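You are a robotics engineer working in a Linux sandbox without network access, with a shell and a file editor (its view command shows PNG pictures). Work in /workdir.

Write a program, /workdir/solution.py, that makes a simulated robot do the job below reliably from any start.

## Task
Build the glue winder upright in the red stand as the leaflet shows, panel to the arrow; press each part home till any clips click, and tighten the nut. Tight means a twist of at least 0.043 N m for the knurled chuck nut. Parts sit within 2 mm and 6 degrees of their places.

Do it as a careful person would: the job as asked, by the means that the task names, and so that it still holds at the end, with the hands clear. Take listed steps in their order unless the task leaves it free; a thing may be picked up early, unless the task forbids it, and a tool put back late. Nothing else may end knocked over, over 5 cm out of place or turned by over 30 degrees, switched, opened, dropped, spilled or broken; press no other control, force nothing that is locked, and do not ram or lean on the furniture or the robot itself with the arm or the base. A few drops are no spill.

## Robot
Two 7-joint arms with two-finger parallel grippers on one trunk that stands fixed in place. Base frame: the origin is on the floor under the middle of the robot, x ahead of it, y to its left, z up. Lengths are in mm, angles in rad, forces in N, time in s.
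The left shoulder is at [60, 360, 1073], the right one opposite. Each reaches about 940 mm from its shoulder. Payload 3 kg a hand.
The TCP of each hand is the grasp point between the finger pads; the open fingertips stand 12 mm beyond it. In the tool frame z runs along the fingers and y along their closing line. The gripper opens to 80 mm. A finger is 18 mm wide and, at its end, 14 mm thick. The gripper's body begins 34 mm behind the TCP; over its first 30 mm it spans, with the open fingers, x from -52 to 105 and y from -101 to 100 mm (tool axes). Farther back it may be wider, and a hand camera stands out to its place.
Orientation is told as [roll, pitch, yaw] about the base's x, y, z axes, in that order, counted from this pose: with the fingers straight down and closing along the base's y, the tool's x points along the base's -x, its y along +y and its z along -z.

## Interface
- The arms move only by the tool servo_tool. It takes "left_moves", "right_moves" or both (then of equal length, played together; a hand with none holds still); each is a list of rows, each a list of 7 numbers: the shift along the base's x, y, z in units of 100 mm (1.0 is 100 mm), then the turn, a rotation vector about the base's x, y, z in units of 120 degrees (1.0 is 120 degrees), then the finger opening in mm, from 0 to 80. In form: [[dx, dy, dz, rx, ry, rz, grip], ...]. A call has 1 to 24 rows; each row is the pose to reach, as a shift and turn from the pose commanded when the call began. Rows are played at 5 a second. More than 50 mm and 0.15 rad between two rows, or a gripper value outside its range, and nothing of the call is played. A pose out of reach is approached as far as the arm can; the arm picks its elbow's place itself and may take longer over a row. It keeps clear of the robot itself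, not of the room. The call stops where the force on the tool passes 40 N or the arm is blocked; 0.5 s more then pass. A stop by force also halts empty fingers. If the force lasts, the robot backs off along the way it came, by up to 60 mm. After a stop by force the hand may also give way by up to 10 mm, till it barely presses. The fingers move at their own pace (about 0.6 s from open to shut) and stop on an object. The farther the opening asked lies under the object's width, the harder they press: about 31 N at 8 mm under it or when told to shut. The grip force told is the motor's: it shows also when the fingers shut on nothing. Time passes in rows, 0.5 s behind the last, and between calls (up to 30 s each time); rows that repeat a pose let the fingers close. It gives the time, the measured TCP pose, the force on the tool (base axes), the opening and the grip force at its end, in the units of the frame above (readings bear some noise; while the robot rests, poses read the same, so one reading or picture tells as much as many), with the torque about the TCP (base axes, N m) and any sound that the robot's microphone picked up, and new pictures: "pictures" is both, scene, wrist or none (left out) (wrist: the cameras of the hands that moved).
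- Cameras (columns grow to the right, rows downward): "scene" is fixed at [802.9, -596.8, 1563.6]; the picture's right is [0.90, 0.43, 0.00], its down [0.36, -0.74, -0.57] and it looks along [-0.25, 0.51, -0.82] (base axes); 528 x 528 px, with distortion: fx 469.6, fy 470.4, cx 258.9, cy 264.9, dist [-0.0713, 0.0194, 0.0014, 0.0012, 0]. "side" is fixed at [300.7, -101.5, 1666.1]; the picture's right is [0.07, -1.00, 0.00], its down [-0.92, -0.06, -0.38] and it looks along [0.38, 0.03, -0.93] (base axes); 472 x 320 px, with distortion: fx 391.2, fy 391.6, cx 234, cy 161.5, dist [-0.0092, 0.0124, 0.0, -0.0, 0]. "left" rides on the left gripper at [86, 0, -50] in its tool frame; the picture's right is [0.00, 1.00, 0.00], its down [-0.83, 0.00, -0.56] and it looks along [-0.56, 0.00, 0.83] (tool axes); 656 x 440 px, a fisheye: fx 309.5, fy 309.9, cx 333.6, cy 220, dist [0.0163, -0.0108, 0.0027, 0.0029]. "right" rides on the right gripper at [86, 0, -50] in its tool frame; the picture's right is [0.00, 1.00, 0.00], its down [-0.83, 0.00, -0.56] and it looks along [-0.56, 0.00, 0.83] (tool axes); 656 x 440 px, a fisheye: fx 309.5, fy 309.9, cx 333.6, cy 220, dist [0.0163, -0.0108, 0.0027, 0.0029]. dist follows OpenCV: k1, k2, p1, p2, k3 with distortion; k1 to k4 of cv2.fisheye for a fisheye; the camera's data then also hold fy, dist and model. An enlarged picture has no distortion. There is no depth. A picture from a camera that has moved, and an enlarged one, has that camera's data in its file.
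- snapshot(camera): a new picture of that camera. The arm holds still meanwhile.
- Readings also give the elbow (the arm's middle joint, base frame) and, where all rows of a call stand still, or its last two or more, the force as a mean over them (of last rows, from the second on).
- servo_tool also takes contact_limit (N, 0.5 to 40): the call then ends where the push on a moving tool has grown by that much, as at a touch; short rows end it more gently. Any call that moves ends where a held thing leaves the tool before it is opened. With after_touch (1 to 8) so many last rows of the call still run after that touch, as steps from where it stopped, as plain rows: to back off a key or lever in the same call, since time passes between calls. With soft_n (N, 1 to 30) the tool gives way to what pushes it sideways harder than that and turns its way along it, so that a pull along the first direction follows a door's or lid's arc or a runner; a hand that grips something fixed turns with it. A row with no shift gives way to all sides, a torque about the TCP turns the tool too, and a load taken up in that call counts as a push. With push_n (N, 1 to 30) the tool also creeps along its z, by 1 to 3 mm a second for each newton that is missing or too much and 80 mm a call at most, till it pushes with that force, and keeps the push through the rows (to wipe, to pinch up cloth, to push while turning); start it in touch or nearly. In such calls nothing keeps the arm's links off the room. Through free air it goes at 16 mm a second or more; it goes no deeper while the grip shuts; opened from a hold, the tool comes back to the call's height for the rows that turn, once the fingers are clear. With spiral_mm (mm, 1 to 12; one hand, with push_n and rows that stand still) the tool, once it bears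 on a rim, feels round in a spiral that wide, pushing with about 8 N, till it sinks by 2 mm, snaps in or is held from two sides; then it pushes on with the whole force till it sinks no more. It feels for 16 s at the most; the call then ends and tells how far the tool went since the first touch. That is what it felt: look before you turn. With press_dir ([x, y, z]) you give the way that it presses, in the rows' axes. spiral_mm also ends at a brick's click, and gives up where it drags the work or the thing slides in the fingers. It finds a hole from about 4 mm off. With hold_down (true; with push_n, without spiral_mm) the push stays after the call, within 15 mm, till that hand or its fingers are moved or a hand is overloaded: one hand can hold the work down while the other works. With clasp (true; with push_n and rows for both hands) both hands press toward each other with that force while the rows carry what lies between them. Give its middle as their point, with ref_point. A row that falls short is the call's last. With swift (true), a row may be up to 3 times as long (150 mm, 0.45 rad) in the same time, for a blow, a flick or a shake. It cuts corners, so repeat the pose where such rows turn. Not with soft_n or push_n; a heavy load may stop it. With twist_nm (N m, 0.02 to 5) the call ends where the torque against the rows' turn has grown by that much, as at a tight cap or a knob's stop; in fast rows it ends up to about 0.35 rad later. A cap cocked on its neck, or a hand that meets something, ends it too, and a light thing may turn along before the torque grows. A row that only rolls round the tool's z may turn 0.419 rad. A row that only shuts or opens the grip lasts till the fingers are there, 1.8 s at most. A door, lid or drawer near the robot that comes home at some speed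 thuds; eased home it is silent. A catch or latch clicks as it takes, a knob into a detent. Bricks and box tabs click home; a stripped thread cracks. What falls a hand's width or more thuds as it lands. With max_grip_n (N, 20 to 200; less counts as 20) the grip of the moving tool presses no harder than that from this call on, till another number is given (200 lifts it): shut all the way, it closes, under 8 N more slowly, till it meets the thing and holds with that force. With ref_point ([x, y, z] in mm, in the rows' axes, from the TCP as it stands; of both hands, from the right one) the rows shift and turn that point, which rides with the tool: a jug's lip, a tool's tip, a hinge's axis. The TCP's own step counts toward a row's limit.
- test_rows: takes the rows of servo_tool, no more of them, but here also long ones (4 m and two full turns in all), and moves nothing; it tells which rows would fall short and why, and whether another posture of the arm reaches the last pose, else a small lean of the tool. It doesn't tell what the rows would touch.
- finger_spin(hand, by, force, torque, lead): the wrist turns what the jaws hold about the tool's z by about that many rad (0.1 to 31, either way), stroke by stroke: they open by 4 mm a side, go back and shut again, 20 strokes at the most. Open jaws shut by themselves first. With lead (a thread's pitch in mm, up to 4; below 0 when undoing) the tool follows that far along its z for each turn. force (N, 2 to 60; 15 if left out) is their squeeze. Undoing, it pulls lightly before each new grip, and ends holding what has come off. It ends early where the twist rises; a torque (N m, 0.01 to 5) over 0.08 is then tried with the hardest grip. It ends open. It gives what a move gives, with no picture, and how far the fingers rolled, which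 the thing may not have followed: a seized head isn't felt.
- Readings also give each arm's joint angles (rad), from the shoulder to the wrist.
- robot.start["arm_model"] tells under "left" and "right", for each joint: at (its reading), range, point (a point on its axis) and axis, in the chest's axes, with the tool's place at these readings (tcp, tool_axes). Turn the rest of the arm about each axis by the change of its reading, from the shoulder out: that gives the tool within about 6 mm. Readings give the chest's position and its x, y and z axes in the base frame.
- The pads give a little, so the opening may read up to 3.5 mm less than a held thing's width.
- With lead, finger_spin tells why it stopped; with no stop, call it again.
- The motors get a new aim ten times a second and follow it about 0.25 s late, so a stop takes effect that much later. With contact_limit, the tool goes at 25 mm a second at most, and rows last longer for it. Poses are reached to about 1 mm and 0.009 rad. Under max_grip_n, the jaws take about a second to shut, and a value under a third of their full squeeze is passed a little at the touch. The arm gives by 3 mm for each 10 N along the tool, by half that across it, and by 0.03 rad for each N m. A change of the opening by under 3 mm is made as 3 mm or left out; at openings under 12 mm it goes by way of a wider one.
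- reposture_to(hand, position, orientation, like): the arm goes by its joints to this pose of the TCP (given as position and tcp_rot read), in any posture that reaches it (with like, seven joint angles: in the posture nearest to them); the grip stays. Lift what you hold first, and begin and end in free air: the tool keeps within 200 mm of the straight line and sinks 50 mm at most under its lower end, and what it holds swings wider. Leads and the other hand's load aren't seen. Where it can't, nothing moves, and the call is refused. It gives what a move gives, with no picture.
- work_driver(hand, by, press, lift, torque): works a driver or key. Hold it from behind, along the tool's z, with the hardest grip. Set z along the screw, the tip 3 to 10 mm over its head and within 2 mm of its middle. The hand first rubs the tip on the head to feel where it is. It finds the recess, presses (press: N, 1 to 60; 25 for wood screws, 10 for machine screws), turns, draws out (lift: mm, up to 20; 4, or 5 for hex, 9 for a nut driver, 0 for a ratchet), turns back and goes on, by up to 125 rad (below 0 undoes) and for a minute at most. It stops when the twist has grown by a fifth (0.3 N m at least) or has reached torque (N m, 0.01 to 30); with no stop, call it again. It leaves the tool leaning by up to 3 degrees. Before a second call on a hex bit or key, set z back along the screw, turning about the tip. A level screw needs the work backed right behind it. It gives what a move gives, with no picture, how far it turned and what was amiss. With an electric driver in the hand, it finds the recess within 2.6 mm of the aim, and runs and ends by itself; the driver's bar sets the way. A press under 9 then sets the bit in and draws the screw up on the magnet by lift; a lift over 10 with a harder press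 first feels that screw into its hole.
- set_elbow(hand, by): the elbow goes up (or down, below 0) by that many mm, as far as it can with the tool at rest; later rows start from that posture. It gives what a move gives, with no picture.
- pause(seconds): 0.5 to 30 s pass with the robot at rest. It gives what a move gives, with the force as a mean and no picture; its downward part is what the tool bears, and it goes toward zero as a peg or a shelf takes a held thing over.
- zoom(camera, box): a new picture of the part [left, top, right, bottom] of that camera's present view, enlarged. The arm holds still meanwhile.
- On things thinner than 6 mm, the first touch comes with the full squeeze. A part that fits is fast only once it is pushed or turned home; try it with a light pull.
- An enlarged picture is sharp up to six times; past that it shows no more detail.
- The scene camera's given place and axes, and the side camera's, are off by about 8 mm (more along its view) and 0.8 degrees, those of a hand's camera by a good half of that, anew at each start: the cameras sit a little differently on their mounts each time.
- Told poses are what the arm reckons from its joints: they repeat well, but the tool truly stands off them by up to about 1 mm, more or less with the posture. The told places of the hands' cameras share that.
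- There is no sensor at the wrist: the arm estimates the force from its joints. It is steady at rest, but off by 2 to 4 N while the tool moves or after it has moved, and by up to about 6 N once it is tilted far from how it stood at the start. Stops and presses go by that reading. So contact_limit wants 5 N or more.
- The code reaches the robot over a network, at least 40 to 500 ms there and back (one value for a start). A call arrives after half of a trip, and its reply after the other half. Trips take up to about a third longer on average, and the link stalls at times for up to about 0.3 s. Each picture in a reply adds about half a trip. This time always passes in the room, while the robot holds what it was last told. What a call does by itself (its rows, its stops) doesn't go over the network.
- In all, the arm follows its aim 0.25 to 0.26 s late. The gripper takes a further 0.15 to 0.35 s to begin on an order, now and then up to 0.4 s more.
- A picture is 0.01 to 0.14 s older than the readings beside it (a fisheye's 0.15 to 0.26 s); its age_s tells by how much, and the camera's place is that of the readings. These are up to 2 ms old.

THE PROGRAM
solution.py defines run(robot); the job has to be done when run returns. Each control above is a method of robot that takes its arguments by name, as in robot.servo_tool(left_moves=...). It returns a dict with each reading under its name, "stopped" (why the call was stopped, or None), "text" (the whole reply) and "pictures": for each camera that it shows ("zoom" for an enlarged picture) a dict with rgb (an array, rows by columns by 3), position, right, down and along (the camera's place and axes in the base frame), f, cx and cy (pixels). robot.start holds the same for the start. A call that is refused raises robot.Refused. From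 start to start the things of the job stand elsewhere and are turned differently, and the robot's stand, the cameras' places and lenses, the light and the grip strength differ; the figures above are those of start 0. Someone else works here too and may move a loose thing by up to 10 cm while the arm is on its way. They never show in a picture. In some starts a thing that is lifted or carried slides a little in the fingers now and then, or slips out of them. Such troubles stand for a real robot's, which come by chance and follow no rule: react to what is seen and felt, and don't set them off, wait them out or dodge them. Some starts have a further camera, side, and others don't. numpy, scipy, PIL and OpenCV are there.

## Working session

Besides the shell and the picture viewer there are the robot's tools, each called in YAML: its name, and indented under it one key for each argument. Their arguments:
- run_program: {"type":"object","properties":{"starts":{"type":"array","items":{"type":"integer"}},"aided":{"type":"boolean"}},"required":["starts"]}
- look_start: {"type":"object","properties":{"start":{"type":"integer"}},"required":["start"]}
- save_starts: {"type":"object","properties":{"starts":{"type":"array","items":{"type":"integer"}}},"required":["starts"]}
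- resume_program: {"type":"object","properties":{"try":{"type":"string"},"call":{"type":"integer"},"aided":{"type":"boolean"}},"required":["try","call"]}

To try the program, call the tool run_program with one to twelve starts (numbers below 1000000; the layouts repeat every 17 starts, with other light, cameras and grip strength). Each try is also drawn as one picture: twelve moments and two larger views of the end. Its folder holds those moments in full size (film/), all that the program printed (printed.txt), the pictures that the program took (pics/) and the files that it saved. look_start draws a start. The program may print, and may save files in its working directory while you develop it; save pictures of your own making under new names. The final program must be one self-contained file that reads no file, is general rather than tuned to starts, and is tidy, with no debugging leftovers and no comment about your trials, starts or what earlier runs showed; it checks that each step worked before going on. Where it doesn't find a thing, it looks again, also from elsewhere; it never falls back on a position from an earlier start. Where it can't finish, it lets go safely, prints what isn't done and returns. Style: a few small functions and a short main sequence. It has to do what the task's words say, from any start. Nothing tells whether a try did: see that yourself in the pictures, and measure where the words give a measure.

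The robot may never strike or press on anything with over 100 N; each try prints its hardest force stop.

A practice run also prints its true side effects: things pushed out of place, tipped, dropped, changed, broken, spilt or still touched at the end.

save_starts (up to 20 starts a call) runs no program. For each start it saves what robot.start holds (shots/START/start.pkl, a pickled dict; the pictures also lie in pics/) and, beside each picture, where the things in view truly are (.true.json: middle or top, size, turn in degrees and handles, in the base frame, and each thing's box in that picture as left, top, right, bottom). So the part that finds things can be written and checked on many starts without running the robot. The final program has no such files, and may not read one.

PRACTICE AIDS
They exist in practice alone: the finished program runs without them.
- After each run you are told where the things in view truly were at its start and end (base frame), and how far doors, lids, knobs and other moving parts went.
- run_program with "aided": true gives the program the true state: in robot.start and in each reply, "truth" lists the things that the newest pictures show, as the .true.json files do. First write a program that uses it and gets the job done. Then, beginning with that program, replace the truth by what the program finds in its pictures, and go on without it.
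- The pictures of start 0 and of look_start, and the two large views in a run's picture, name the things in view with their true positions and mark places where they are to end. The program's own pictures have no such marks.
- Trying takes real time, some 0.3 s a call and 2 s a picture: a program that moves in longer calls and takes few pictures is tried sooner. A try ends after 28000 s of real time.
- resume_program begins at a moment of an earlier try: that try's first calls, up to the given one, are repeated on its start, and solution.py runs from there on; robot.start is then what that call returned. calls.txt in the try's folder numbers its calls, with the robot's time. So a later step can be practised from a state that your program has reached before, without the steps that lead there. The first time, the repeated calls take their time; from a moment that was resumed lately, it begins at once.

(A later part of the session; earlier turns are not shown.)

run_program:
  starts: [92,100,82,71,77,69]
  aided: true

```text
start 92: the program ran to its end; ended at 1678 s after 900 calls; force stops 0; side effects: gr tail on the floor; gr charge on the floor; gr holder on the floor; picture: runs/043_start92/film.png
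truly, at the start (base frame, mm): tail piece middle [578.0, 209.0, 747.0], turned -106.0 degrees; blue contact board middle [531.0, -56.0, 754.0], turned -42.0 degrees; round cell middle [694.0, -115.0, 757.0], turned -150.0 degrees; green control board middle [566.0, 86.0, 754.0], turned -42.0 degrees; drive motor middle [580.0, -100.0, 751.0], turned 146.0 degrees; gearbox middle [485.0, -6.0, 766.0], turned 29.0 degrees; ball bearing middle [677.0, -257.0, 755.0], turned -42.0 degrees; collet middle [845.0, -185.0, 751.0], turned -1.0 degrees; winding rod middle [807.0, -113.0, 792.0], turned -42.0 degrees; cell sleeve middle [643.0, -57.0, 752.0], turned 24.0 degrees; motor mount middle [409.0, 45.0, 747.0], turned 126.0 degrees; tool housing middle [809.0, 30.0, 753.0], turned 118.0 degrees; nose piece middle [729.0, -304.0, 756.0], turned -42.0 degrees; chuck body middle [737.0, 105.0, 746.0], turned -164.0 degrees; knurled chuck nut middle [578.0, -181.0, 748.0], turned -155.0 degrees; grey parts board middle [572.0, 40.0, 746.0], turned -42.0 degrees
truly, at the end (base frame, mm): tail piece middle [662.0, 559.0, 7.0], turned 160.0 degrees; blue contact board middle [662.0, 560.0, 9.0], turned -20.0 degrees; round cell middle [693.0, -26.0, 771.0], turned 111.0 degrees; green control board middle [699.0, -28.0, 789.0], turned -47.0 degrees; drive motor middle [701.0, -31.0, 806.0], turned 134.0 degrees; gearbox middle [705.0, -32.0, 832.0], turned -45.0 degrees; ball bearing middle [705.0, -33.0, 831.0], turned 30.0 degrees; collet middle [845.0, -185.0, 751.0], turned -1.0 degrees; winding rod middle [807.0, -113.0, 792.0], turned -42.0 degrees; cell sleeve middle [662.0, 559.0, 31.0], turned -20.0 degrees; motor mount middle [699.0, -29.0, 797.0], turned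 134.0 degrees; tool housing middle [700.0, -29.0, 799.0], turned -45.0 degrees; nose piece middle [700.0, -17.0, 848.0], turned -47.0 degrees; chuck body middle [737.0, 105.0, 746.0], turned -164.0 degrees; knurled chuck nut middle [578.0, -181.0, 748.0], turned -155.0 degrees; door lever middle [750.0, 766.0, 1021.0], turned to -0.0 degrees (shut 0.0, open 40.0)
truly, parts that move: door lever turns from 0 (shut) to 40 (open) degrees: -0 at the start, -0 to -0 on the way, -0 at the end
Stopped: there is no way to bring the nose piece to its place. Not done: build the nose piece in, build the chuck body in, build the collet in, build the rod in, build the nut in, tighten the nut, set the rod upright.

start 100: the program ran to its end; ended at 1760 s after 758 calls; force stops 0; side effects: none; picture: runs/043_start100/film.png
truly, at the start (base frame, mm): tail piece middle [547.0, -281.0, 747.0], turned -174.0 degrees; blue contact board middle [433.0, -79.0, 754.0], turned -53.0 degrees; round cell middle [691.0, -20.0, 757.0], turned 144.0 degrees; green control board middle [494.0, 54.0, 754.0], turned -53.0 degrees; drive motor middle [561.0, 32.0, 756.0], turned -110.0 degrees; gearbox middle [483.0, -66.0, 766.0], turned 141.0 degrees; ball bearing middle [649.0, -279.0, 755.0], turned -38.0 degrees; collet middle [776.0, -276.0, 751.0], turned 99.0 degrees; winding rod middle [770.0, -128.0, 792.0], turned -38.0 degrees; cell sleeve middle [502.0, -185.0, 750.0], turned -61.0 degrees; motor mount middle [618.0, -170.0, 747.0], turned 93.0 degrees; tool housing middle [652.0, -400.0, 753.0], turned -127.0 degrees; nose piece middle [703.0, -323.0, 756.0], turned -38.0 degrees; chuck body middle [566.0, -224.0, 746.0], turned 157.0 degrees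; knurled chuck nut middle [697.0, -125.0, 748.0], turned -41.0 degrees; grey parts board middle [491.0, 8.0, 746.0], turned -53.0 degrees
truly, at the end (base frame, mm): tail piece middle [629.0, -99.0, 761.0], turned 134.0 degrees; blue contact board middle [629.0, -99.0, 763.0], turned -45.0 degrees; round cell middle [629.0, -99.0, 782.0], turned 109.0 degrees; green control board middle [629.0, -99.0, 800.0], turned -47.0 degrees; drive motor middle [629.0, -99.0, 819.0], turned 132.0 degrees; gearbox middle [629.0, -99.0, 845.0], turned 130.0 degrees; ball bearing middle [629.0, -99.0, 844.0], turned 70.0 degrees; winding rod middle [630.0, -98.0, 916.0], turned -19.0 degrees; cell sleeve middle [629.0, -99.0, 785.0], turned 133.0 degrees; motor mount middle [629.0, -99.0, 809.0], turned -46.0 degrees; tool housing middle [629.0, -99.0, 807.0], turned -46.0 degrees; nose piece middle [629.0, -99.0, 853.0], turned -46.0 degrees; chuck body middle [629.0, -99.0, 868.0], turned -130.0 degrees; knurled chuck nut middle [629.0, -99.0, 877.0], turned -32.0 degrees; door lever middle [679.0, 696.0, 1021.0], turned to -0.0 degrees (shut 0.0, open 40.0); door middle [475.0, 900.0, 999.0], turned to 0.0 degrees (shut 0.0, open 100.0)
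truly, parts that move: door lever turns from 0 (shut) to 40 (open) degrees: -0 at the start, -0 to -0 on the way, -0 at the end; door turns from 0 (shut) to 100 (open) degrees: 0 at the start, 0 to 0 on the way, 0 at the end
The glue winder is built and its nut is tight.

start 82: the program ran to its end; ended at 1692 s after 856 calls; force stops 0; side effects: none; picture: runs/043_start82/film.png
truly, at the start (base frame, mm): tail piece middle [643.0, -163.0, 752.0], turned -166.0 degrees; blue contact board middle [462.0, -200.0, 754.0], turned -90.0 degrees; round cell middle [386.0, -331.0, 757.0], turned 103.0 degrees; green control board middle [590.0, -130.0, 754.0], turned -90.0 degrees; drive motor middle [471.0, -336.0, 751.0], turned 119.0 degrees; gearbox middle [602.0, -265.0, 761.0], turned -117.0 degrees; ball bearing middle [471.0, -427.0, 755.0], turned -90.0 degrees; collet middle [599.0, -551.0, 746.0], turned 74.0 degrees; winding rod middle [665.0, -428.0, 792.0], turned -90.0 degrees; cell sleeve middle [697.0, -37.0, 750.0], turned 147.0 degrees; motor mount middle [530.0, -271.0, 747.0], turned -114.0 degrees; tool housing middle [687.0, -391.0, 758.0], turned -180.0 degrees; nose piece middle [471.0, -497.0, 756.0], turned -90.0 degrees; chuck body middle [581.0, -384.0, 748.0], turned 50.0 degrees; knurled chuck nut middle [679.0, -304.0, 748.0], turned -45.0 degrees; grey parts board middle [569.0, -462.0, 754.0], turned -90.0 degrees
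truly, at the end (base frame, mm): tail piece middle [575.0, -315.0, 761.0], turned 89.0 degrees; blue contact board middle [575.0, -315.0, 763.0], turned 88.0 degrees; round cell middle [575.0, -315.0, 782.0], turned 81.0 degrees; green control board middle [575.0, -315.0, 800.0], turned -91.0 degrees; drive motor middle [575.0, -315.0, 819.0], turned -89.0 degrees; gearbox middle [575.0, -315.0, 845.0], turned -90.0 degrees; ball bearing middle [575.0, -315.0, 844.0], turned -103.0 degrees; collet middle [575.0, -314.0, 875.0], turned 91.0 degrees; winding rod middle [576.0, -314.0, 916.0], turned -72.0 degrees; cell sleeve middle [575.0, -315.0, 785.0], turned 89.0 degrees; motor mount middle [575.0, -315.0, 809.0], turned -92.0 degrees; tool housing middle [575.0, -315.0, 807.0], turned -91.0 degrees; nose piece middle [575.0, -315.0, 853.0], turned -91.0 degrees; chuck body middle [575.0, -315.0, 868.0], turned 136.0 degrees; knurled chuck nut middle [575.0, -315.0, 877.0], turned -49.0 degrees; grey parts board middle [569.0, -463.0, 754.0], turned -90.0 degrees
The glue winder is built and its nut is tight.

start 71: the program crashed; ended at 4084 s after 2011 calls; force stops 1, the hardest at 40 N; side effects: gr nut is still touched; picture: runs/043_start71/film.png
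truly, at the start (base frame, mm): tail piece middle [623.0, 192.0, 747.0], turned 74.0 degrees; blue contact board middle [433.0, 9.0, 754.0], turned -45.0 degrees; round cell middle [594.0, -247.0, 757.0], turned 26.0 degrees; green control board middle [474.0, 149.0, 754.0], turned -45.0 degrees; drive motor middle [455.0, 205.0, 751.0], turned 24.0 degrees; gearbox middle [357.0, 136.0, 761.0], turned -142.0 degrees; ball bearing middle [595.0, -154.0, 755.0], turned -45.0 degrees; collet middle [360.0, -42.0, 746.0], turned 24.0 degrees; winding rod middle [733.0, -17.0, 792.0], turned -45.0 degrees; cell sleeve middle [513.0, 4.0, 750.0], turned -36.0 degrees; motor mount middle [394.0, -71.0, 747.0], turned -41.0 degrees; tool housing middle [508.0, -63.0, 753.0], turned -56.0 degrees; nose piece middle [645.0, -203.0, 756.0], turned -45.0 degrees; chuck body middle [479.0, -157.0, 746.0], turned 120.0 degrees; knurled chuck nut middle [876.0, -23.0, 748.0], turned 10.0 degrees; leaflet middle [790.0, 236.0, 873.0], turned -49.0 degrees
truly, at the end (base frame, mm): tail piece middle [594.0, 8.0, 761.0], turned 135.0 degrees; blue contact board middle [594.0, 8.0, 763.0], turned -45.0 degrees; round cell middle [593.0, 8.0, 782.0], turned 13.0 degrees; green control board middle [593.0, 8.0, 800.0], turned -45.0 degrees; drive motor middle [594.0, 9.0, 819.0], turned -45.0 degrees; gearbox middle [594.0, 9.0, 845.0], turned -45.0 degrees; ball bearing middle [594.0, 9.0, 844.0], turned -92.0 degrees; collet middle [594.0, 8.0, 875.0], turned -2.0 degrees; winding rod middle [595.0, 7.0, 916.0], turned -31.0 degrees; cell sleeve middle [594.0, 8.0, 785.0], turned 135.0 degrees; motor mount middle [594.0, 8.0, 809.0], turned -45.0 degrees; tool housing middle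 [594.0, 8.0, 807.0], turned -45.0 degrees; nose piece middle [594.0, 9.0, 853.0], turned -45.0 degrees; chuck body middle [594.0, 8.0, 868.0], turned 89.0 degrees; knurled chuck nut middle [594.0, 8.0, 880.0], turned 115.0 degrees; grey parts board middle [689.0, -109.0, 754.0], turned -45.0 degrees
WATCHDOG

start 77: the program ran to its end; ended at 1331 s after 721 calls; force stops 0; side effects: none; picture: runs/043_start77/film.png
truly, at the start (base frame, mm): tail piece middle [534.0, 313.0, 747.0], turned -28.0 degrees; blue contact board middle [480.0, 46.0, 754.0], turned -42.0 degrees; round cell middle [574.0, 56.0, 757.0], turned 145.0 degrees; green control board middle [514.0, 188.0, 754.0], turned -42.0 degrees; drive motor middle [540.0, -32.0, 751.0], turned 21.0 degrees; gearbox middle [725.0, 149.0, 761.0], turned -2.0 degrees; ball bearing middle [580.0, -147.0, 755.0], turned -45.0 degrees; collet middle [767.0, -239.0, 746.0], turned -70.0 degrees; winding rod middle [718.0, -11.0, 792.0], turned -45.0 degrees; cell sleeve middle [482.0, -68.0, 750.0], turned -16.0 degrees; motor mount middle [569.0, 226.0, 752.0], turned 170.0 degrees; tool housing middle [644.0, 132.0, 756.0], turned 55.0 degrees; nose piece middle [629.0, -197.0, 756.0], turned -45.0 degrees; chuck body middle [422.0, 10.0, 746.0], turned -119.0 degrees; knurled chuck nut middle [549.0, -73.0, 748.0], turned -180.0 degrees; grey parts board middle [674.0, -103.0, 754.0], turned -45.0 degrees
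truly, at the end (base frame, mm): tail piece middle [629.0, 43.0, 761.0], turned -46.0 degrees; blue contact board middle [629.0, 42.0, 763.0], turned -46.0 degrees; round cell middle [629.0, 43.0, 782.0], turned 133.0 degrees; green control board middle [629.0, 43.0, 800.0], turned -46.0 degrees; drive motor middle [629.0, 43.0, 819.0], turned -43.0 degrees; gearbox middle [629.0, 43.0, 845.0], turned 139.0 degrees; ball bearing middle [629.0, 43.0, 844.0], turned 20.0 degrees; winding rod middle [629.0, 42.0, 916.0], turned 86.0 degrees; cell sleeve middle [629.0, 43.0, 785.0], turned 134.0 degrees; motor mount middle [629.0, 43.0, 809.0], turned 134.0 degrees; tool housing middle [629.0, 43.0, 807.0], turned -46.0 degrees; nose piece middle [629.0, 43.0, 853.0], turned -46.0 degrees; chuck body middle [629.0, 42.0, 868.0], turned -119.0 degrees; knurled chuck nut middle [629.0, 42.0, 877.0], turned -22.0 degrees; door lever middle [679.0, 837.0, 1021.0], turned to -0.0 degrees (shut 0.0, open 40.0)
truly, parts that move: door lever turns from 0 (shut) to 40 (open) degrees: -0 at the start, -0 to -0 on the way, -0 at the end
The glue winder is built and its nut is tight.

start 69: the program ran to its end; ended at 1374 s after 679 calls; force stops 0; side effects: none; picture: runs/043_start69/film.png
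truly, at the start (base frame, mm): tail piece middle [670.0, 6.0, 747.0], turned 102.0 degrees; blue contact board middle [433.0, -62.0, 754.0], turned -45.0 degrees; round cell middle [594.0, 132.0, 757.0], turned 142.0 degrees; green control board middle [474.0, 78.0, 754.0], turned -45.0 degrees; drive motor middle [565.0, -134.0, 751.0], turned -22.0 degrees; gearbox middle [478.0, -109.0, 761.0], turned -44.0 degrees; ball bearing middle [586.0, -212.0, 755.0], turned -46.0 degrees; collet middle [491.0, -149.0, 746.0], turned -90.0 degrees; winding rod middle [726.0, -77.0, 792.0], turned -46.0 degrees; cell sleeve middle [600.0, 55.0, 755.0], turned 46.0 degrees; motor mount middle [419.0, -134.0, 747.0], turned 114.0 degrees; tool housing middle [687.0, -137.0, 758.0], turned -136.0 degrees; nose piece middle [635.0, -262.0, 756.0], turned -46.0 degrees; chuck body middle [515.0, -135.0, 746.0], turned -129.0 degrees; knurled chuck nut middle [528.0, -250.0, 748.0], turned -159.0 degrees; leaflet middle [787.0, 146.0, 873.0], turned -48.0 degrees
truly, at the end (base frame, mm): tail piece middle [594.0, -63.0, 761.0], turned 134.0 degrees; blue contact board middle [594.0, -63.0, 763.0], turned -46.0 degrees; round cell middle [594.0, -64.0, 782.0], turned 109.0 degrees; green control board middle [594.0, -64.0, 800.0], turned -46.0 degrees; drive motor middle [594.0, -63.0, 819.0], turned -45.0 degrees; gearbox middle [594.0, -63.0, 845.0], turned -47.0 degrees; ball bearing middle [594.0, -63.0, 844.0], turned 48.0 degrees; collet middle [595.0, -63.0, 875.0], turned -134.0 degrees; winding rod middle [595.0, -62.0, 916.0], turned -46.0 degrees; cell sleeve middle [594.0, -63.0, 785.0], turned -46.0 degrees; motor mount middle [594.0, -63.0, 809.0], turned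 134.0 degrees; tool housing middle [594.0, -63.0, 807.0], turned -46.0 degrees; nose piece middle [594.0, -63.0, 853.0], turned -46.0 degrees; chuck body middle [594.0, -63.0, 868.0], turned 1.0 degrees; knurled chuck nut middle [594.0, -63.0, 877.0], turned 18.0 degrees; door lever middle [644.0, 731.0, 1021.0], turned to -0.0 degrees (shut 0.0, open 40.0)
truly, parts that move: door lever turns from 0 (shut) to 40 (open) degrees: -0 at the start, -0 to -0 on the way, -0 at the end
The glue winder is built and its nut is tight.
```

```bash
cd /workdir; cat src/h_survey.py src/i_plan.py src/j_hands.py
```

```text
# ---------------------------------------------------------------- getting to know the table

def view_from_above(room, arm, point, radius, away=330):
    """A picture of a place on the table from the arm's side, or None if the arm can't get there."""
    facing = heading(point - arm.chain.points[0])
    stations = [(facing + aside, elevation, away + more)
                for more in (0, 90, 220) for elevation in (62, 52, 72, 40) for aside in (0, 30, -30)]
    return room.look(arm, point, radius) if room.go_to_see(arm, point, stations) else None


def find_stand(room):
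    """Finds the stand in wide views of the table and checks it from nearer. Gives each arm's wide view."""
    for ahead, aside in ((600, 170), (520, 330), (720, 60)):
        views = {arm: view for arm, side in zip(room.arms, (1, -1))
                 if (view := view_from_above(room, arm, np.array([ahead, side * aside, room.table]), 450, away=480))}
        for _, stand in search([*views.values()], STAND, "red", [(UPRIGHT, yaw) for yaw in range(0, 90, 10)], room.table)[:3]:
            stand.pose = pose(stand.pose[:3, 3]) @ turn(Z, heading(stand.pose[:3, 0]))
            view = view_from_above(room, room.nearest_arm(stand.middle), stand.middle, 90)
            if not view:
                continue
            quarters = [best_match(view, [turned(stand, quarter + a) for a in (-6, -3, 0, 3, 6)], 30, 0.8)[1]
                        for quarter in (0, 90, 180, 270)]
            score, stand = max(((confirm(each, [view], lean=0.1), each) for each in quarters), key=lambda pair: pair[0])
            if score > 0.25:
                room.things.update({"stand": stand, "leaflet": Thing(LEAFLET, stand.pose @ shift(y=160)),
                                    "next kit": Thing(NEXT_KIT, stand.pose), "wall": Thing(WALL, stand.pose)})
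                return views
    raise Trouble("the red stand is nowhere to be seen")


def find_mount(fingers, mount):
    """Moves the camera's mount till each (view, finger) agrees, and tells how well they do then, from 0 to 1."""
    def agreement(at):
        mount.pose = at
        return sum(view.match(finger, 18, 0.6)[0] for view, finger in fingers)

    mount.pose = max([mount.pose @ shift(z=depth) for depth in range(-27, 28, 3)], key=agreement)
    fit(fingers, {mount: slack(mount.pose, (8, 8, 2), 0.01)}, (18, 6, 3), ())
    return np.nanmean(fit(fingers, {mount: slack(mount.pose, 4, 0.6)}, (3, 1.5)))


def calibrate(room, arm):
    """Finds how the camera truly sits on the hand and its colour cast, from pictures of the fingers; then the stand by it."""
    stand, fingers, sights = room.things["stand"], [], []
    facing = heading(stand.middle - arm.chain.points[0])
    for opening, asides in zip((70, 50, 30), ((0, 15, -15), (70, 55, 40, 25, 10), (-70, -55, -40, -25, -10))):
        if room.go_to_see(arm, stand.middle, [(facing + aside, elevation, away) for away, elevation in (
                (260, 55), (380, 45), (550, 40)) for aside in asides]):
            sights.append((room.look(arm, stand.middle, 65), stand))
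        arm.set_grip(opening, rest=3)
        view = View(arm.zoom(arm.tool[:3, 3], opening / 2 + 32), np.eye(4), arm.mount, [Thing(PALM, np.eye(4))])
        fingers += [(view, Thing(FINGER, inverse(arm.tool) @ finger.pose)) for finger in arm.fingers()]
    mount = Thing(None, arm.mount)
    for view, _ in fingers + sights:
        view.mount = mount
    if find_mount(fingers, mount) < 0.3:
        raise Trouble(f"the {arm.side} camera doesn't show its fingers where they should be")
    white = np.median(np.concatenate([view.shades(finger, "white") for view, finger in fingers]), axis=0)
    arm.mount, arm.tint = mount.pose, np.clip(arm.tint * white / white[1] / FINGERS_WHITE, 0.8, 1.2)
    fit(sights, {stand: slack(stand.pose, 20, (0.1, 0.1, 3))}, (25, 4, 2))


def find_fixtures(room, overviews, views):
    """Finds the leaflet and the two boards, each near its place round the stand."""
    stand = room.things["stand"].pose
    room.table = stand[2, 3]
    room.things.update({"bolts": Thing(BOLTS, stand), "next kit": Thing(NEXT_KIT, stand), "wall": Thing(WALL, stand)})
    for name, shape, at in (("leaflet", LEAFLET, (-10, 195)), ("left board", BOARD, (-150, -15)), ("right board", BOARD, (155, -25))):
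        guesses = [Thing(shape, stand @ shift(*at) @ turn(Z, yaw)) for yaw in np.arange(-15, 15.1, 1.5)]
        found = [best_match(view, guesses, 90, 2.5)[1] for view in overviews]
        scores = [np.nanmean(np.r_[0, fit([(view, thing) for view in overviews + views], {thing: slack(
            thing.pose, (10, 10, 0.1), (0.01, 0.01, 2))}, widths=(6, 5, 4, 3, 2, 1.5, 1))]) for thing in found]
        thing = found[np.argmax(np.multiply(scores, [sum(view.colour_share(each) for view in overviews) for each in found]))]
        room.things[name] = thing if shape is LEAFLET else Thing(POSTS[name], thing.pose)


def close_views(room, thing):
    """Close views of the thing from two sides, as far as an arm gets there."""
    arm = room.nearest_arm(thing.middle)
    facing = heading(thing.middle - arm.chain.points[0])
    for way in (1, -1):
        if room.go_to_see(arm, thing.middle, [(facing + way * aside, elevation, away) for away, elevation in (
                (230, 55), (330, 50), (450, 45)) for aside in (40, 20, 0, -20, -40)]):
            yield room.look(arm, thing.middle, thing.shape.radius + 25, room.screens())


def second_look(room, thing):
    """Whether a close view from another side bears out that the thing is there."""
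    view = next(close_views(room, thing), None)
    if not view:
        return False
    thing.pose = best_match(view, [turned(thing, yaw) for yaw in (0, -5, 5, 180, 175, 185)], 12, 0.5)[1].pose
    return confirm(thing, [view], play=(3, 3, 1)) > 0.22


def identify(room, parts, views, tumbled=False):
    """Notes those of the parts that the views show, the surest first and no two in one place."""
    for effort in (1, 3, 8):
        for view in views:
            view.screens += [thing for thing in room.screens() if thing not in view.screens]
        found = [(likely * score, part, seen) for part in parts if part.name not in room.things
                 for shape, stances, likely in part.guises(tumbled)
                 for score, seen in search(views, shape, part.colour, stances, room.table + 4, room.on_table, effort, part.mark)]
        for score, part, seen in sorted(found, key=lambda each: -each[0]):
            if score > 0.26 / effort ** 0.4 and part.name not in room.things and room.has_place_for(part, seen.pose):
                if score > 0.45 or second_look(room, seen):
                    room.things[part.name] = Thing(part.shape, seen.pose)


def scan(room, places, away=330):
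    """Views of these places (in the stand's axes), each by the arm nearest to it."""
    points, views = apply(room.things["stand"].pose, places), []
    for arm in room.arms:
        mine = [point for point in points if room.nearest_arm(point) is arm]
        if mine:
            room.park(room.other(arm))
        views += [view_from_above(room, arm, point, 0.41 * away, away) for point in mine]
    return [view for view in views if view]


TILES = [(x, y, 0) for i, x in enumerate((-240, -80, 80, 240)) for y in (-150, -10, 130)[::(-1) ** i]]


def survey(room):
    overviews = find_stand(room)
    for arm in sorted(room.arms, key=lambda arm: arm is room.nearest_arm(room.things["stand"].middle)):
        room.park(room.other(arm))
        calibrate(room, arm)
    for arm, view in overviews.items():
        view.mount.pose = arm.mount
    views = scan(room, TILES)
    find_fixtures(room, [*overviews.values()], views)
    identify(room, PARTS.values(), views)
    for part in PARTS.values():
        if part.name not in room.things:
            find(room, part)


def find(room, part):
    """Looks for a part that has gone astray: round where it was last, then all over the table, then from farther off.

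    Once it is spotted, two close views show how it lies. Tells whether it was found."""
    last = apply(inverse(room.things["stand"].pose), room.misses.get(part.name, np.zeros((0, 3)))[-1:]) * (1, 1, 0)
    for places, away in ((np.reshape([(at - 30 * X, at + 30 * X) for at in last], (-1, 3)), 330), (TILES, 300), (TILES, 420)):
        identify(room, [part], scan(room, places, away), tumbled=True)
        if part.name in room.things:
            views, spotted = [*close_views(room, room.things[part.name])], room.things.pop(part.name)
            identify(room, [part], views, tumbled=True)
            room.things.setdefault(part.name, spotted)
            return True
    del room.misses.get(part.name, [])[:-1]
    return False


# ---------------------------------------------------------------- choosing grasps

TILTS = sorted({*range(-165, 181, 15), -50, -40, 40, 50})
SQUARE, ASKEW = ((0, 0),), (*[(lean, 0) for lean in (-8, 8, -16, 16)], *[(0, skew) for skew in (-15, 15, -30, 30)])
EFFORTS = list(itertools.product((SQUARE, ASKEW), (SPARE_AT_EASE, SPARE_AT_LEAST)))
ALL_BUT_LYING = turn(X, 105), turn(Y, 105)  # as far as a hand can turn a part that stands upside down; it tips the rest
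HAND_CORNERS = np.array([corner for box in HAND for corner in itertools.product(*box.T)])


def nearest_rest(at):
    return max((UPRIGHT, UPSIDE_DOWN, ON_FRONT, ON_BACK, ON_SIDE, inverse(ON_SIDE)), key=lambda rest: rest[2, :3] @ at[2, :3])


def at_rest(room, part, at):
    """The pose into which the part tips when it is let go just over the floor."""
    up, middle = at[:3, :3] @ nearest_rest(at)[2, :3], apply(at, part.shape.middle)
    at = about(middle, turn(unit(np.cross(up, Z)), np.degrees(np.arccos(min(up[2], 1))))) @ at
    return shift(z=room.floor(middle) - apply(at, part.shape.skin)[:, 2].min()) @ at


def centred(shape, load):
    """The pose in the tool, shifted to the middle between the fingers."""
    return shift(y=-apply(load, shape.middle)[1]) @ load


class Grasp:
    """A way to hold a part, given by the tool's pose on it and the height from which on the pads bear.

    Where room is short the hand leans to one side or is skewed about the vertical; the part follows as the fingers close."""

    def __init__(self, part, tool, width, tips, cost, lean=0, skew=0):
        self.part, self.pose, self.width, self.cost, self.lean, self.skew = part, tool, width, cost, lean, skew
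        self.opening = max(width + 7 + abs(skew) * min(part.shape.radius, 30) / 30, 14)
        self.stretch, self.boxes = np.arange(max(tips, 0), part.top, 0.1)[:, None] * Z, finger_boxes(width, self.opening)
        self.tips = np.array(list(itertools.product((-8.8, 8.8), np.unique(self.boxes[[0, 3], :, 1]), (-5, 12.4))))

    def firm(self, load):
        """Whether the pads cover enough of the part's axis when it has this pose in the tool."""
        x, _, z = np.abs(apply(load, self.stretch) - 4 * Z).T
        return np.sum((x < 7.5) & (z < 8.6) & (0.78 * x + z < 13)) >= min(0.6 * len(x), 40)

    def on(self, room, at, spare):
        """The tool's pose on the part at a pose, that far over the floor, and the part's pose in the tool then; or None."""
        tool = at @ self.pose
        if abs(tool[2, 1]) > 0.35 or tool[2, 2] > -0.4:
            return None
        leaning = about(apply(tool, 7.5 * Z), turn(Z, self.skew) @ turn(unit(np.cross(tool[:3, 1], Z)), self.lean))
        tips = apply(leaning @ tool, self.tips)
        tool = shift(z=max(0.0, spare - np.min(tips[:, 2] - room.floor(tips, 1.5)))) @ leaning @ tool
        load = centred(self.part.shape, inverse(tool) @ leaning @ at)
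        return (tool, load) if self.firm(load) else None


def grasps_of(part, leans):
    """Grasps across the part, turned about its axis and tilted about the closing line; a round one also from end to end."""
    for side, tilt, tips, (lean, skew) in itertools.product(part.sides or range(0, 360, 30), TILTS, part.tips, leans):
        tool = turn(Z, side) @ turn(Y, tilt) @ DOWNWARD @ shift(x=4 * np.sin(np.radians(tilt)), z=-7.5)
        cost = 0.6 * part.tips.index(tips) + 0.2 * (side in part.sides[2:]) + abs(skew) / 20
        yield Grasp(part, shift(z=tips - apply(tool, PAD)[:, 2].min()) @ tool, part.width(side, tips), tips, cost, lean, skew)
    for side, way, (lean, skew) in itertools.product(range(0, 360, 30), (90, -90), leans):
        if not part.sides and part.shape.high[2] < 40:
            tool = pose(part.shape.middle) @ turn(Z, side) @ turn(X, way) @ shift(z=-6)
            yield Grasp(part, tool, part.shape.high[2], 0, 0.8 + abs(skew) / 20, lean, skew)


@dataclass(eq=False)
class Move:
    """One grasp that takes a part to a goal, with what it costs and the loose parts that are in its way."""
    arm: Arm
    grasp: Grasp
    tool: np.ndarray
    load: np.ndarray
    cost: float
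    blockers: list
    goal: np.ndarray = None
    last: bool = False  # whether the goal is in the build


class Planner:
    """Finds ways to move one part among the other things."""

    def __init__(self, room, part, looks=()):
        self.room, self.part, self.at, self.looks = room, part, room.things[part.name].pose, looks
        self.grasps, self.patience = {}, 30000
        self.loose = {name: room.things[name].dots for name in room.loose() if name not in (part.name, "rod")}
        build, foot = room.dots(without={*room.things} - {*room.built} | {part.name}), room.things["stand"].pose[:3, 3]
        self.build = np.r_[build, foot + np.arange(0, build[:, 2].max() - foot[2], 2)[:, None] * Z]  # with its upright axis
        self.fixed = room.dots(without=[part.name, *self.loose, *room.built])
        self.fixtures = np.r_[self.fixed, room.things["stand"].dots]
        self.everything, self.holds, self.reached, self.spare = room.dots(without=[part.name]), {}, {}, SPARE_AT_EASE

    def judge(self, grasp, tool):
        """What it costs to have the hand there, and the loose parts in its way; None if it can't be there."""
        self.patience -= 1
        corners = apply(tool, HAND_CORNERS)
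        headroom = np.min(corners[:, 2] - self.room.floor(corners, 15))
        if (self.patience < 0 or headroom < 4 or gap(HAND, tool, self.fixed) < 6 or (off := gap(HAND, tool, self.build)) < 5
                or gap(grasp.boxes, tool, self.build) < 0.1 or gap(grasp.boxes, tool, self.fixed) < 0.4):
            return None
        gaps = {name: min(gap(grasp.boxes, tool, dots), gap(HAND, tool, dots) - 2)
                for name, dots in self.loose.items() if np.abs(dots[0] - tool[:3, 3]).max() < 220}
        blockers = [name for name in gaps if gaps[name] < 2]
        tight = min([10, headroom, off / 2.5, *[each for each in gaps.values() if each >= 2]])
        return 1.5 * np.arccos(np.clip(-tool[2, 2], -1, 1)) + 3 / tight + 6 * len(blockers), blockers

    def reaches(self, arm, tool, lift=shift(z=50)):
        """Whether the arm gets there, and so lifted too."""
        key = arm.side, lift.tobytes(), self.spare.sum(), tool.round(1).tobytes()
< truncated lines 266-269 >
...nd arm.chain.solve(lift @ tool, joints, SPARE_AT_LEAST / 2) is not None)
        return self.reached[key]

    def holds_at(self, at, leans):
        """The ways to take hold of the part at a pose, the cheapest first.

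        The move for which the last look was taken counts as cheaper, and after two looks its arm keeps the task.
        A hold that has come to nothing counts as dearer, and isn't tried a third time."""
        key, dots = (at.tobytes(), leans), apply(at, self.part.shape.dots)
        if leans not in self.grasps:
            self.grasps[leans] = list(grasps_of(self.part, leans))
        if key not in self.holds:
            spare = 0.7 + min(0.0, np.min(dots[:, 2] - self.room.floor(dots, -2))) if at is self.at else 1.1
            holds, arms = [], [self.looks[-1].arm] if at is self.at and len(self.looks) > 1 else self.room.arms
            for grasp in self.grasps[leans]:
                tool, load = grasp.on(self.room, at, spare) or (None, None)
                verdict = tool is not None and gap(HAND, tool, dots) > 4 and self.judge(grasp, tool)
                if verdict and grasp.skew and cKDTree(apply(tool @ load, self.part.shape.dots)).query(
                        self.everything, distance_upper_bound=2)[0].min() < 2:
                    continue
                tries = verdict and sum(distance(tool, each) < 8 and angle(tool, each) < 14 for each in self.room.tried)
                if verdict and tries < 2:
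                    cost = grasp.cost + verdict[0] + 5 * abs(tool[2, 1]) + 3 * tries + 3 / np.clip(gap(grasp.boxes, tool, self.fixtures), 0.5, 10)
                    for arm in arms:
                        begun = any(look.arm is arm and angle(look.tool, tool) < 20 for look in self.looks[-1:])
                        holds.append(Move(arm, grasp, tool, load, cost + arm.effort(tool) - 0.7 * begun, verdict[1]))
            self.holds[key] = sorted(holds, key=lambda hold: hold.cost)
        return self.holds[key]

    def moves(self, at, goals, leans, lift):
        """For each hold of the part at a pose, the best way to one of the goals."""
        for hold in self.holds_at(at, leans):
            options = []
            for goal in goals:
                tool = goal @ inverse(hold.load)
                tips = apply(tool, hold.grasp.tips)
                verdict = (tool[2, 2] < (0.1 if hold.grasp.width < 7 else -0.4) and np.all(tips[:, 2] > self.room.floor(tips) + 0.3)
                           and self.reaches(hold.arm, hold.tool) and self.judge(hold.grasp, tool))
                if verdict:
                    options.append(replace(hold, goal=goal, cost=hold.cost + verdict[0] + hold.arm.effort(tool),
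                                           blockers=hold.blockers + verdict[1]))
            yield from itertools.islice((move for move in sorted(options, key=lambda move: move.cost)
                                         if self.reaches(hold.arm, move.goal @ inverse(hold.load), lift)), 1)

    def best_move(self, at, goals, leans=SQUARE, lift=shift(z=30)):
        return min(itertools.islice(self.moves(at, goals, leans, lift), 6), key=lambda move: move.cost, default=None)

    def seats(self):
        """The poses in the build that are right for the part."""
        spins = (0,) if self.part.name == "housing" else (0, 180) if self.part.sides else range(0, 360, 30)
        seat = self.room.things[self.part.base].pose @ shift(z=self.part.seat + self.part.slides)
        return [seat @ turn(Z, spin) for spin in spins]

    def free_spots(self, away_from=()):
        """A few level places on the mat and the boards with much room round them, near the robot and off these points."""
        grid = apply(self.room.things["stand"].pose, list(itertools.product(range(-230, 231, 10), range(-170, 101, 10), [0])))
        crowd = np.r_[self.everything[self.everything[:, 2] < self.room.table + 100], np.reshape(away_from, (-1, 3))]
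        space, size = cKDTree(crowd[:, :2]).query(grid[:, :2])[0], np.linalg.norm(self.part.shape.high[:2]) + 3
        near = np.min([np.linalg.norm(grid - arm.chain.points[0], axis=1) for arm in self.room.arms], axis=0)
        good = (space > self.part.shape.radius + 8) & (self.room.floor(grid, size) == self.room.floor(grid, -size))
        spots = []
        for spot in grid[good][np.argsort((np.abs(near - 620) / 6 - np.minimum(space, 80))[good])]:
            if len(spots) < 5 and all(np.linalg.norm(spot - other) > 60 for other in spots):
                spots.append(np.r_[spot[:2], self.room.floor(spot)])
        return spots

    def stopovers(self, rests, away_from=()):
        """Poses at free spots in which the part lies flat, in lists by rest and spot."""
        for rest, spot in itertools.product(rests, self.free_spots(away_from)):
            things = [resting(self.part.shape, rest, yaw, spot) for yaw in range(0, 360, 30)]
            yield [thing.pose for thing in things
                   if np.all(self.room.floor(thing.dots, 3) == spot[2]) and np.all(self.room.floor(thing.dots, -3) == spot[2])]

    def toward_seat(self, at, stops, leans=SQUARE):
        """The first move of a way into the build on which the part is put down so many times, or None."""
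        if not stops:
            seats, top = self.seats(), self.room.things[list(self.part.gates)[0]]
            return self.best_move(at, seats, leans, top.pose @ shift(z=top.shape.high[2] + 20) @ inverse(seats[0]))
        lying = ALL_BUT_LYING if at[2, 2] < -0.7 else () if at[2, 2] > 0.7 else (nearest_rest(at),)
        for goals in self.stopovers((UPRIGHT, *lying)):
            moves = [move for move in (self.best_move(at, [goal], leans) for goal in goals) if move]
            for move in sorted(moves, key=lambda move: move.cost):
                if self.toward_seat(at_rest(self.room, self.part, move.goal), stops - 1):
                    return move
        return None

    def next_move(self):
        """The next move toward the seat, by the way with the fewest stops; None if there is no way."""
        for stops, leans, self.spare in [(stops, leans, spare) for counts in ((0, 1), (2,)) for leans, spare in EFFORTS
                                         for stops in counts]:
            move = self.toward_seat(self.at, stops, leans)
            if move:
                return replace(move, last=not stops)
        return None

    def move_aside(self, away_from):
        """A move that takes the part to a free spot off these points, upright if that can be."""
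        for leans, self.spare in EFFORTS:
            for goals in self.stopovers((UPRIGHT, nearest_rest(self.at)), away_from):
                move = self.best_move(self.at, goals, leans)
                if move:
                    return move
        raise Trouble(f"there is no way to put the {self.part.name} aside")


# ---------------------------------------------------------------- taking and putting down

def over(room, arm, tool, opening, margin):
    """The tool's pose, raised till the hand and its load are that far from everything."""
    boxes, dots = hand_boxes(opening, arm.load), room.dots()
    for _ in range(150):
        if min(gap(boxes, tool, dots), lowest(boxes, tool) - room.table - 5) >= margin:
            break
        tool = shift(z=2) @ tool
    return tool


def settled(part, at):
    """The pose with a small tilt taken out, and with its x level if the part is round and doesn't stand."""
    if not part.sides and abs(at[2, 2]) < 0.99:
        at = at @ turn(Z, np.degrees(np.arctan2(at[2, 0], -at[2, 1])))
    tilt = np.cross(at[:3, :3] @ nearest_rest(at)[2, :3], Z)
    return about(apply(at, part.shape.middle), nudge(np.r_[0, 0, 0, tilt])) @ at if np.linalg.norm(tilt) < 0.09 else at


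def side_steps(arm, hover, point):
    """Poses from which the camera sees the point otherwise than from the hover pose, the best first."""
    def cost(tool):
        rays = unit([apply(each, arm.mount[:3, 3]) - point for each in (hover, tool)])
        return max(28 - np.degrees(np.arccos(min(rays[0] @ rays[1], 1))), 0) + angle(tool, arm.tool) / 60

    swings = [(Z, degrees) for degrees in (50, -50, 30, -30)] + [(hover[:3, 1], degrees) for degrees in (25, -25)]
    return sorted([about(point, turn(*swing)) @ hover for swing in swings], key=cost) + [shift(z=50) @ hover]


def fit_resting(room, part, views):
    """Fits a loose part's pose to the views, and tells how well it shows then."""
    thing = room.things[part.name]
    right_way_round(views, thing, 4, (4, 4, 6))
    thing.pose = settled(part, thing.pose)
    thing.pose = shift(z=max(np.max(room.floor(thing.dots, -4) - thing.dots[:, 2]) - 1, 0)) @ thing.pose
    shares = fit([(view, thing) for view in views], {thing: slack(pose(thing.middle), 1, (0.01, 0.01, 2))},
                 (1.2,), (0.25, 0.2, 0.15, 0.1))
    note('  shown %.2f'%showing(thing, views, np.nan_to_num(shares)))
    return showing(thing, views, np.nan_to_num(shares))


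def fit_propped(room, part, views):
    """As fit_resting, for a part that may lie aslant on an edge."""
    steps = range(-24, 25, 12)
    tilts = [each for each in itertools.product(steps, steps, steps if part.sides else [0]) if 0 < np.linalg.norm(each) < 35]
    best_of(views, room.things[part.name], [nudge(np.r_[0, 0, 0, np.radians(each)]) for each in tilts], 3, 3, 5, 0.5, 0.4)
    return fit_resting(room, part, views)


def measure(room, move):
    """Fits the part's pose to two close views, and tells whether it is there. Less will do where it was found anew."""
    arm, part, opening = move.arm, move.grasp.part, move.grasp.opening
    thing = room.things[part.name]
    room.park(room.other(arm))
    hover = over(room, arm, move.tool, opening, 12)
    if not any(room.try_move(arm, over(room, arm, tool, opening, 12), opening) for tool in side_steps(arm, hover, thing.middle)):
        room.move(arm, shift(z=30) @ hover, opening)
    views = [room.look(arm, thing.middle, part.shape.radius + 12, room.screens())]
    room.move(arm, hover, opening)
    views.append(room.look(arm, thing.middle, part.shape.radius + 12, room.screens()))
    needed = 0.13 if room.misses_at(part, thing.middle) else 0.2
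    return fit_resting(room, part, views) > 0.35 or fit_propped(room, part, views) > needed


def rise(room, arm, margin=15):
    """Goes straight up till the hand and its load are clear, or as far as the arm gets once the other one has made way."""
    goal = over(room, arm, arm.aim, arm.width, margin)
    if arm.play(path(arm.aim, goal, speed=8)) and "other arm" in arm.reply["text"]:
        room.make_way_for(arm)
        arm.play(path(arm.aim, goal, speed=8))
    if arm.reply["stopped"] or distance(arm.aim, goal) > margin - 2:
        raise Trouble(f"the {arm.side} hand doesn't get clear")


def grip(room, move):
    """Takes hold of the part."""
    arm, grasp, name = move.arm, move.grasp, move.grasp.part.name
    hover = over(room, arm, move.tool, grasp.opening, 10)
    room.tried.append(move.tool)
    room.move(arm, hover, grasp.opening, rest=0)
    if not arm.home_in(move.tool):
        raise Trouble(f"something is in the way of the {arm.side} hand")
    load = inverse(arm.tool) @ move.tool @ move.load
    arm.set_grip(0, rest=2, max_grip_n=20 if grasp.part.top < 3 else 200)
    note('  width',arm.width,'of %.1f'%grasp.width,arm.reply[arm.side+'_finger_force'])
    if not arm.has_hold(grasp):
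        raise Trouble(f"the fingers didn't get the {name}")
    thing = room.things.pop(name)
    arm.load = Thing(thing.shape, centred(thing.shape, pose(load[:3, 3], move.load[:3, :3])))
    arm.grasp, arm.taken_from, arm.clicked = grasp, thing.pose, False


def let_go(room, arm):
    """Opens the fingers and draws them back. Gives the part that they held."""
    thing = room.things[arm.grasp.part.name] = arm.held()
    arm.load = None
    arm.set_grip(arm.grasp.opening, rest=2)
    rise(room, arm, 8)
    return thing


def put_down(room, arm, goal):
    tool = goal @ inverse(arm.load.pose)
    room.move(arm, over(room, arm, tool, arm.width, 12), rest=1)
    arm.home_in(tool)
    thing = let_go(room, arm)
    if abs(goal[2, 2] - ALL_BUT_LYING[0][2, 2]) < 0.01:
        thing.pose = at_rest(room, arm.grasp.part, thing.pose)


def take(room, part, plan=Planner.next_move, depth=0):
    """Takes the part by the move that the plan gives, once nothing is in the way and a close look bears it out."""
    looks = []
    for _ in range(9):
        if part.name not in room.things and not find(room, part):
            raise Trouble(f"the {part.name} is nowhere to be seen")
        move = plan(Planner(room, part, looks))
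        note(part.name,*((move.arm.side,label(move.grasp),'last' if move.last else 'stopover %s'%six(move.goal),move.blockers) if move else ('NO WAY',six(room.things[part.name].pose))))
        if not move:
            room.lose(part.name)
            raise Trouble(f"there is no way to bring the {part.name} to its place")
        if move.blockers and depth < 2:
            needed = np.r_[apply(move.tool, HAND_CORNERS), room.things[part.name].dots]
            persist(room, put_aside, PARTS[move.blockers[0]], needed, depth + 1, tries=2)
        elif move.blockers:
            break
        elif looks and looks[-1].arm is move.arm and (len(looks) > 1 or angle(looks[-1].tool, move.tool) < 40):
            grip(room, move)
            rise(room, move.arm)
            return move
        elif measure(room, move):
            looks.append(move)
        else:
            room.lose(part.name)
            looks = []
    raise Trouble(f"the {part.name} can't be taken")


def put_aside(room, part, away_from, depth=0):
    move = take(room, part, lambda planner: planner.move_aside(away_from), depth)
    put_down(room, move.arm, move.goal)


def clear_round_stand(room):
    """Puts those parts aside which no hand would get at once the build has grown as far as their turn."""
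    future, stand = copy.copy(room), room.things["stand"]
    future.things, future.built = dict(room.things), list(room.built)
    for part in PARTS.values():
        if part.name in room.things and np.linalg.norm(room.things[part.name].middle - stand.middle) < 130:
            future.things[part.name] = room.things[part.name]
            planner = Planner(future, part)
            planner.spare = SPARE_AT_LEAST
            if not any(planner.reaches(hold.arm, hold.tool) for hold in planner.holds_at(planner.at, SQUARE)):
                put_aside(room, part, apply(stand.pose, outline(0, 140)))
        future.things[part.name] = Thing(part.shape, future.things[part.base].pose @ shift(z=part.seat))
        future.built.append(part.name)


def fetch(room, part):
    """Takes the part in a way that lets it go into the build; turns it or hands it on by putting it down."""
    for _ in range(5):
        move = take(room, part)
        if move.last:
            return move
        put_down(room, move.arm, move.goal)
    raise Trouble(f"the {part.name} can't be brought into a fit position")
```

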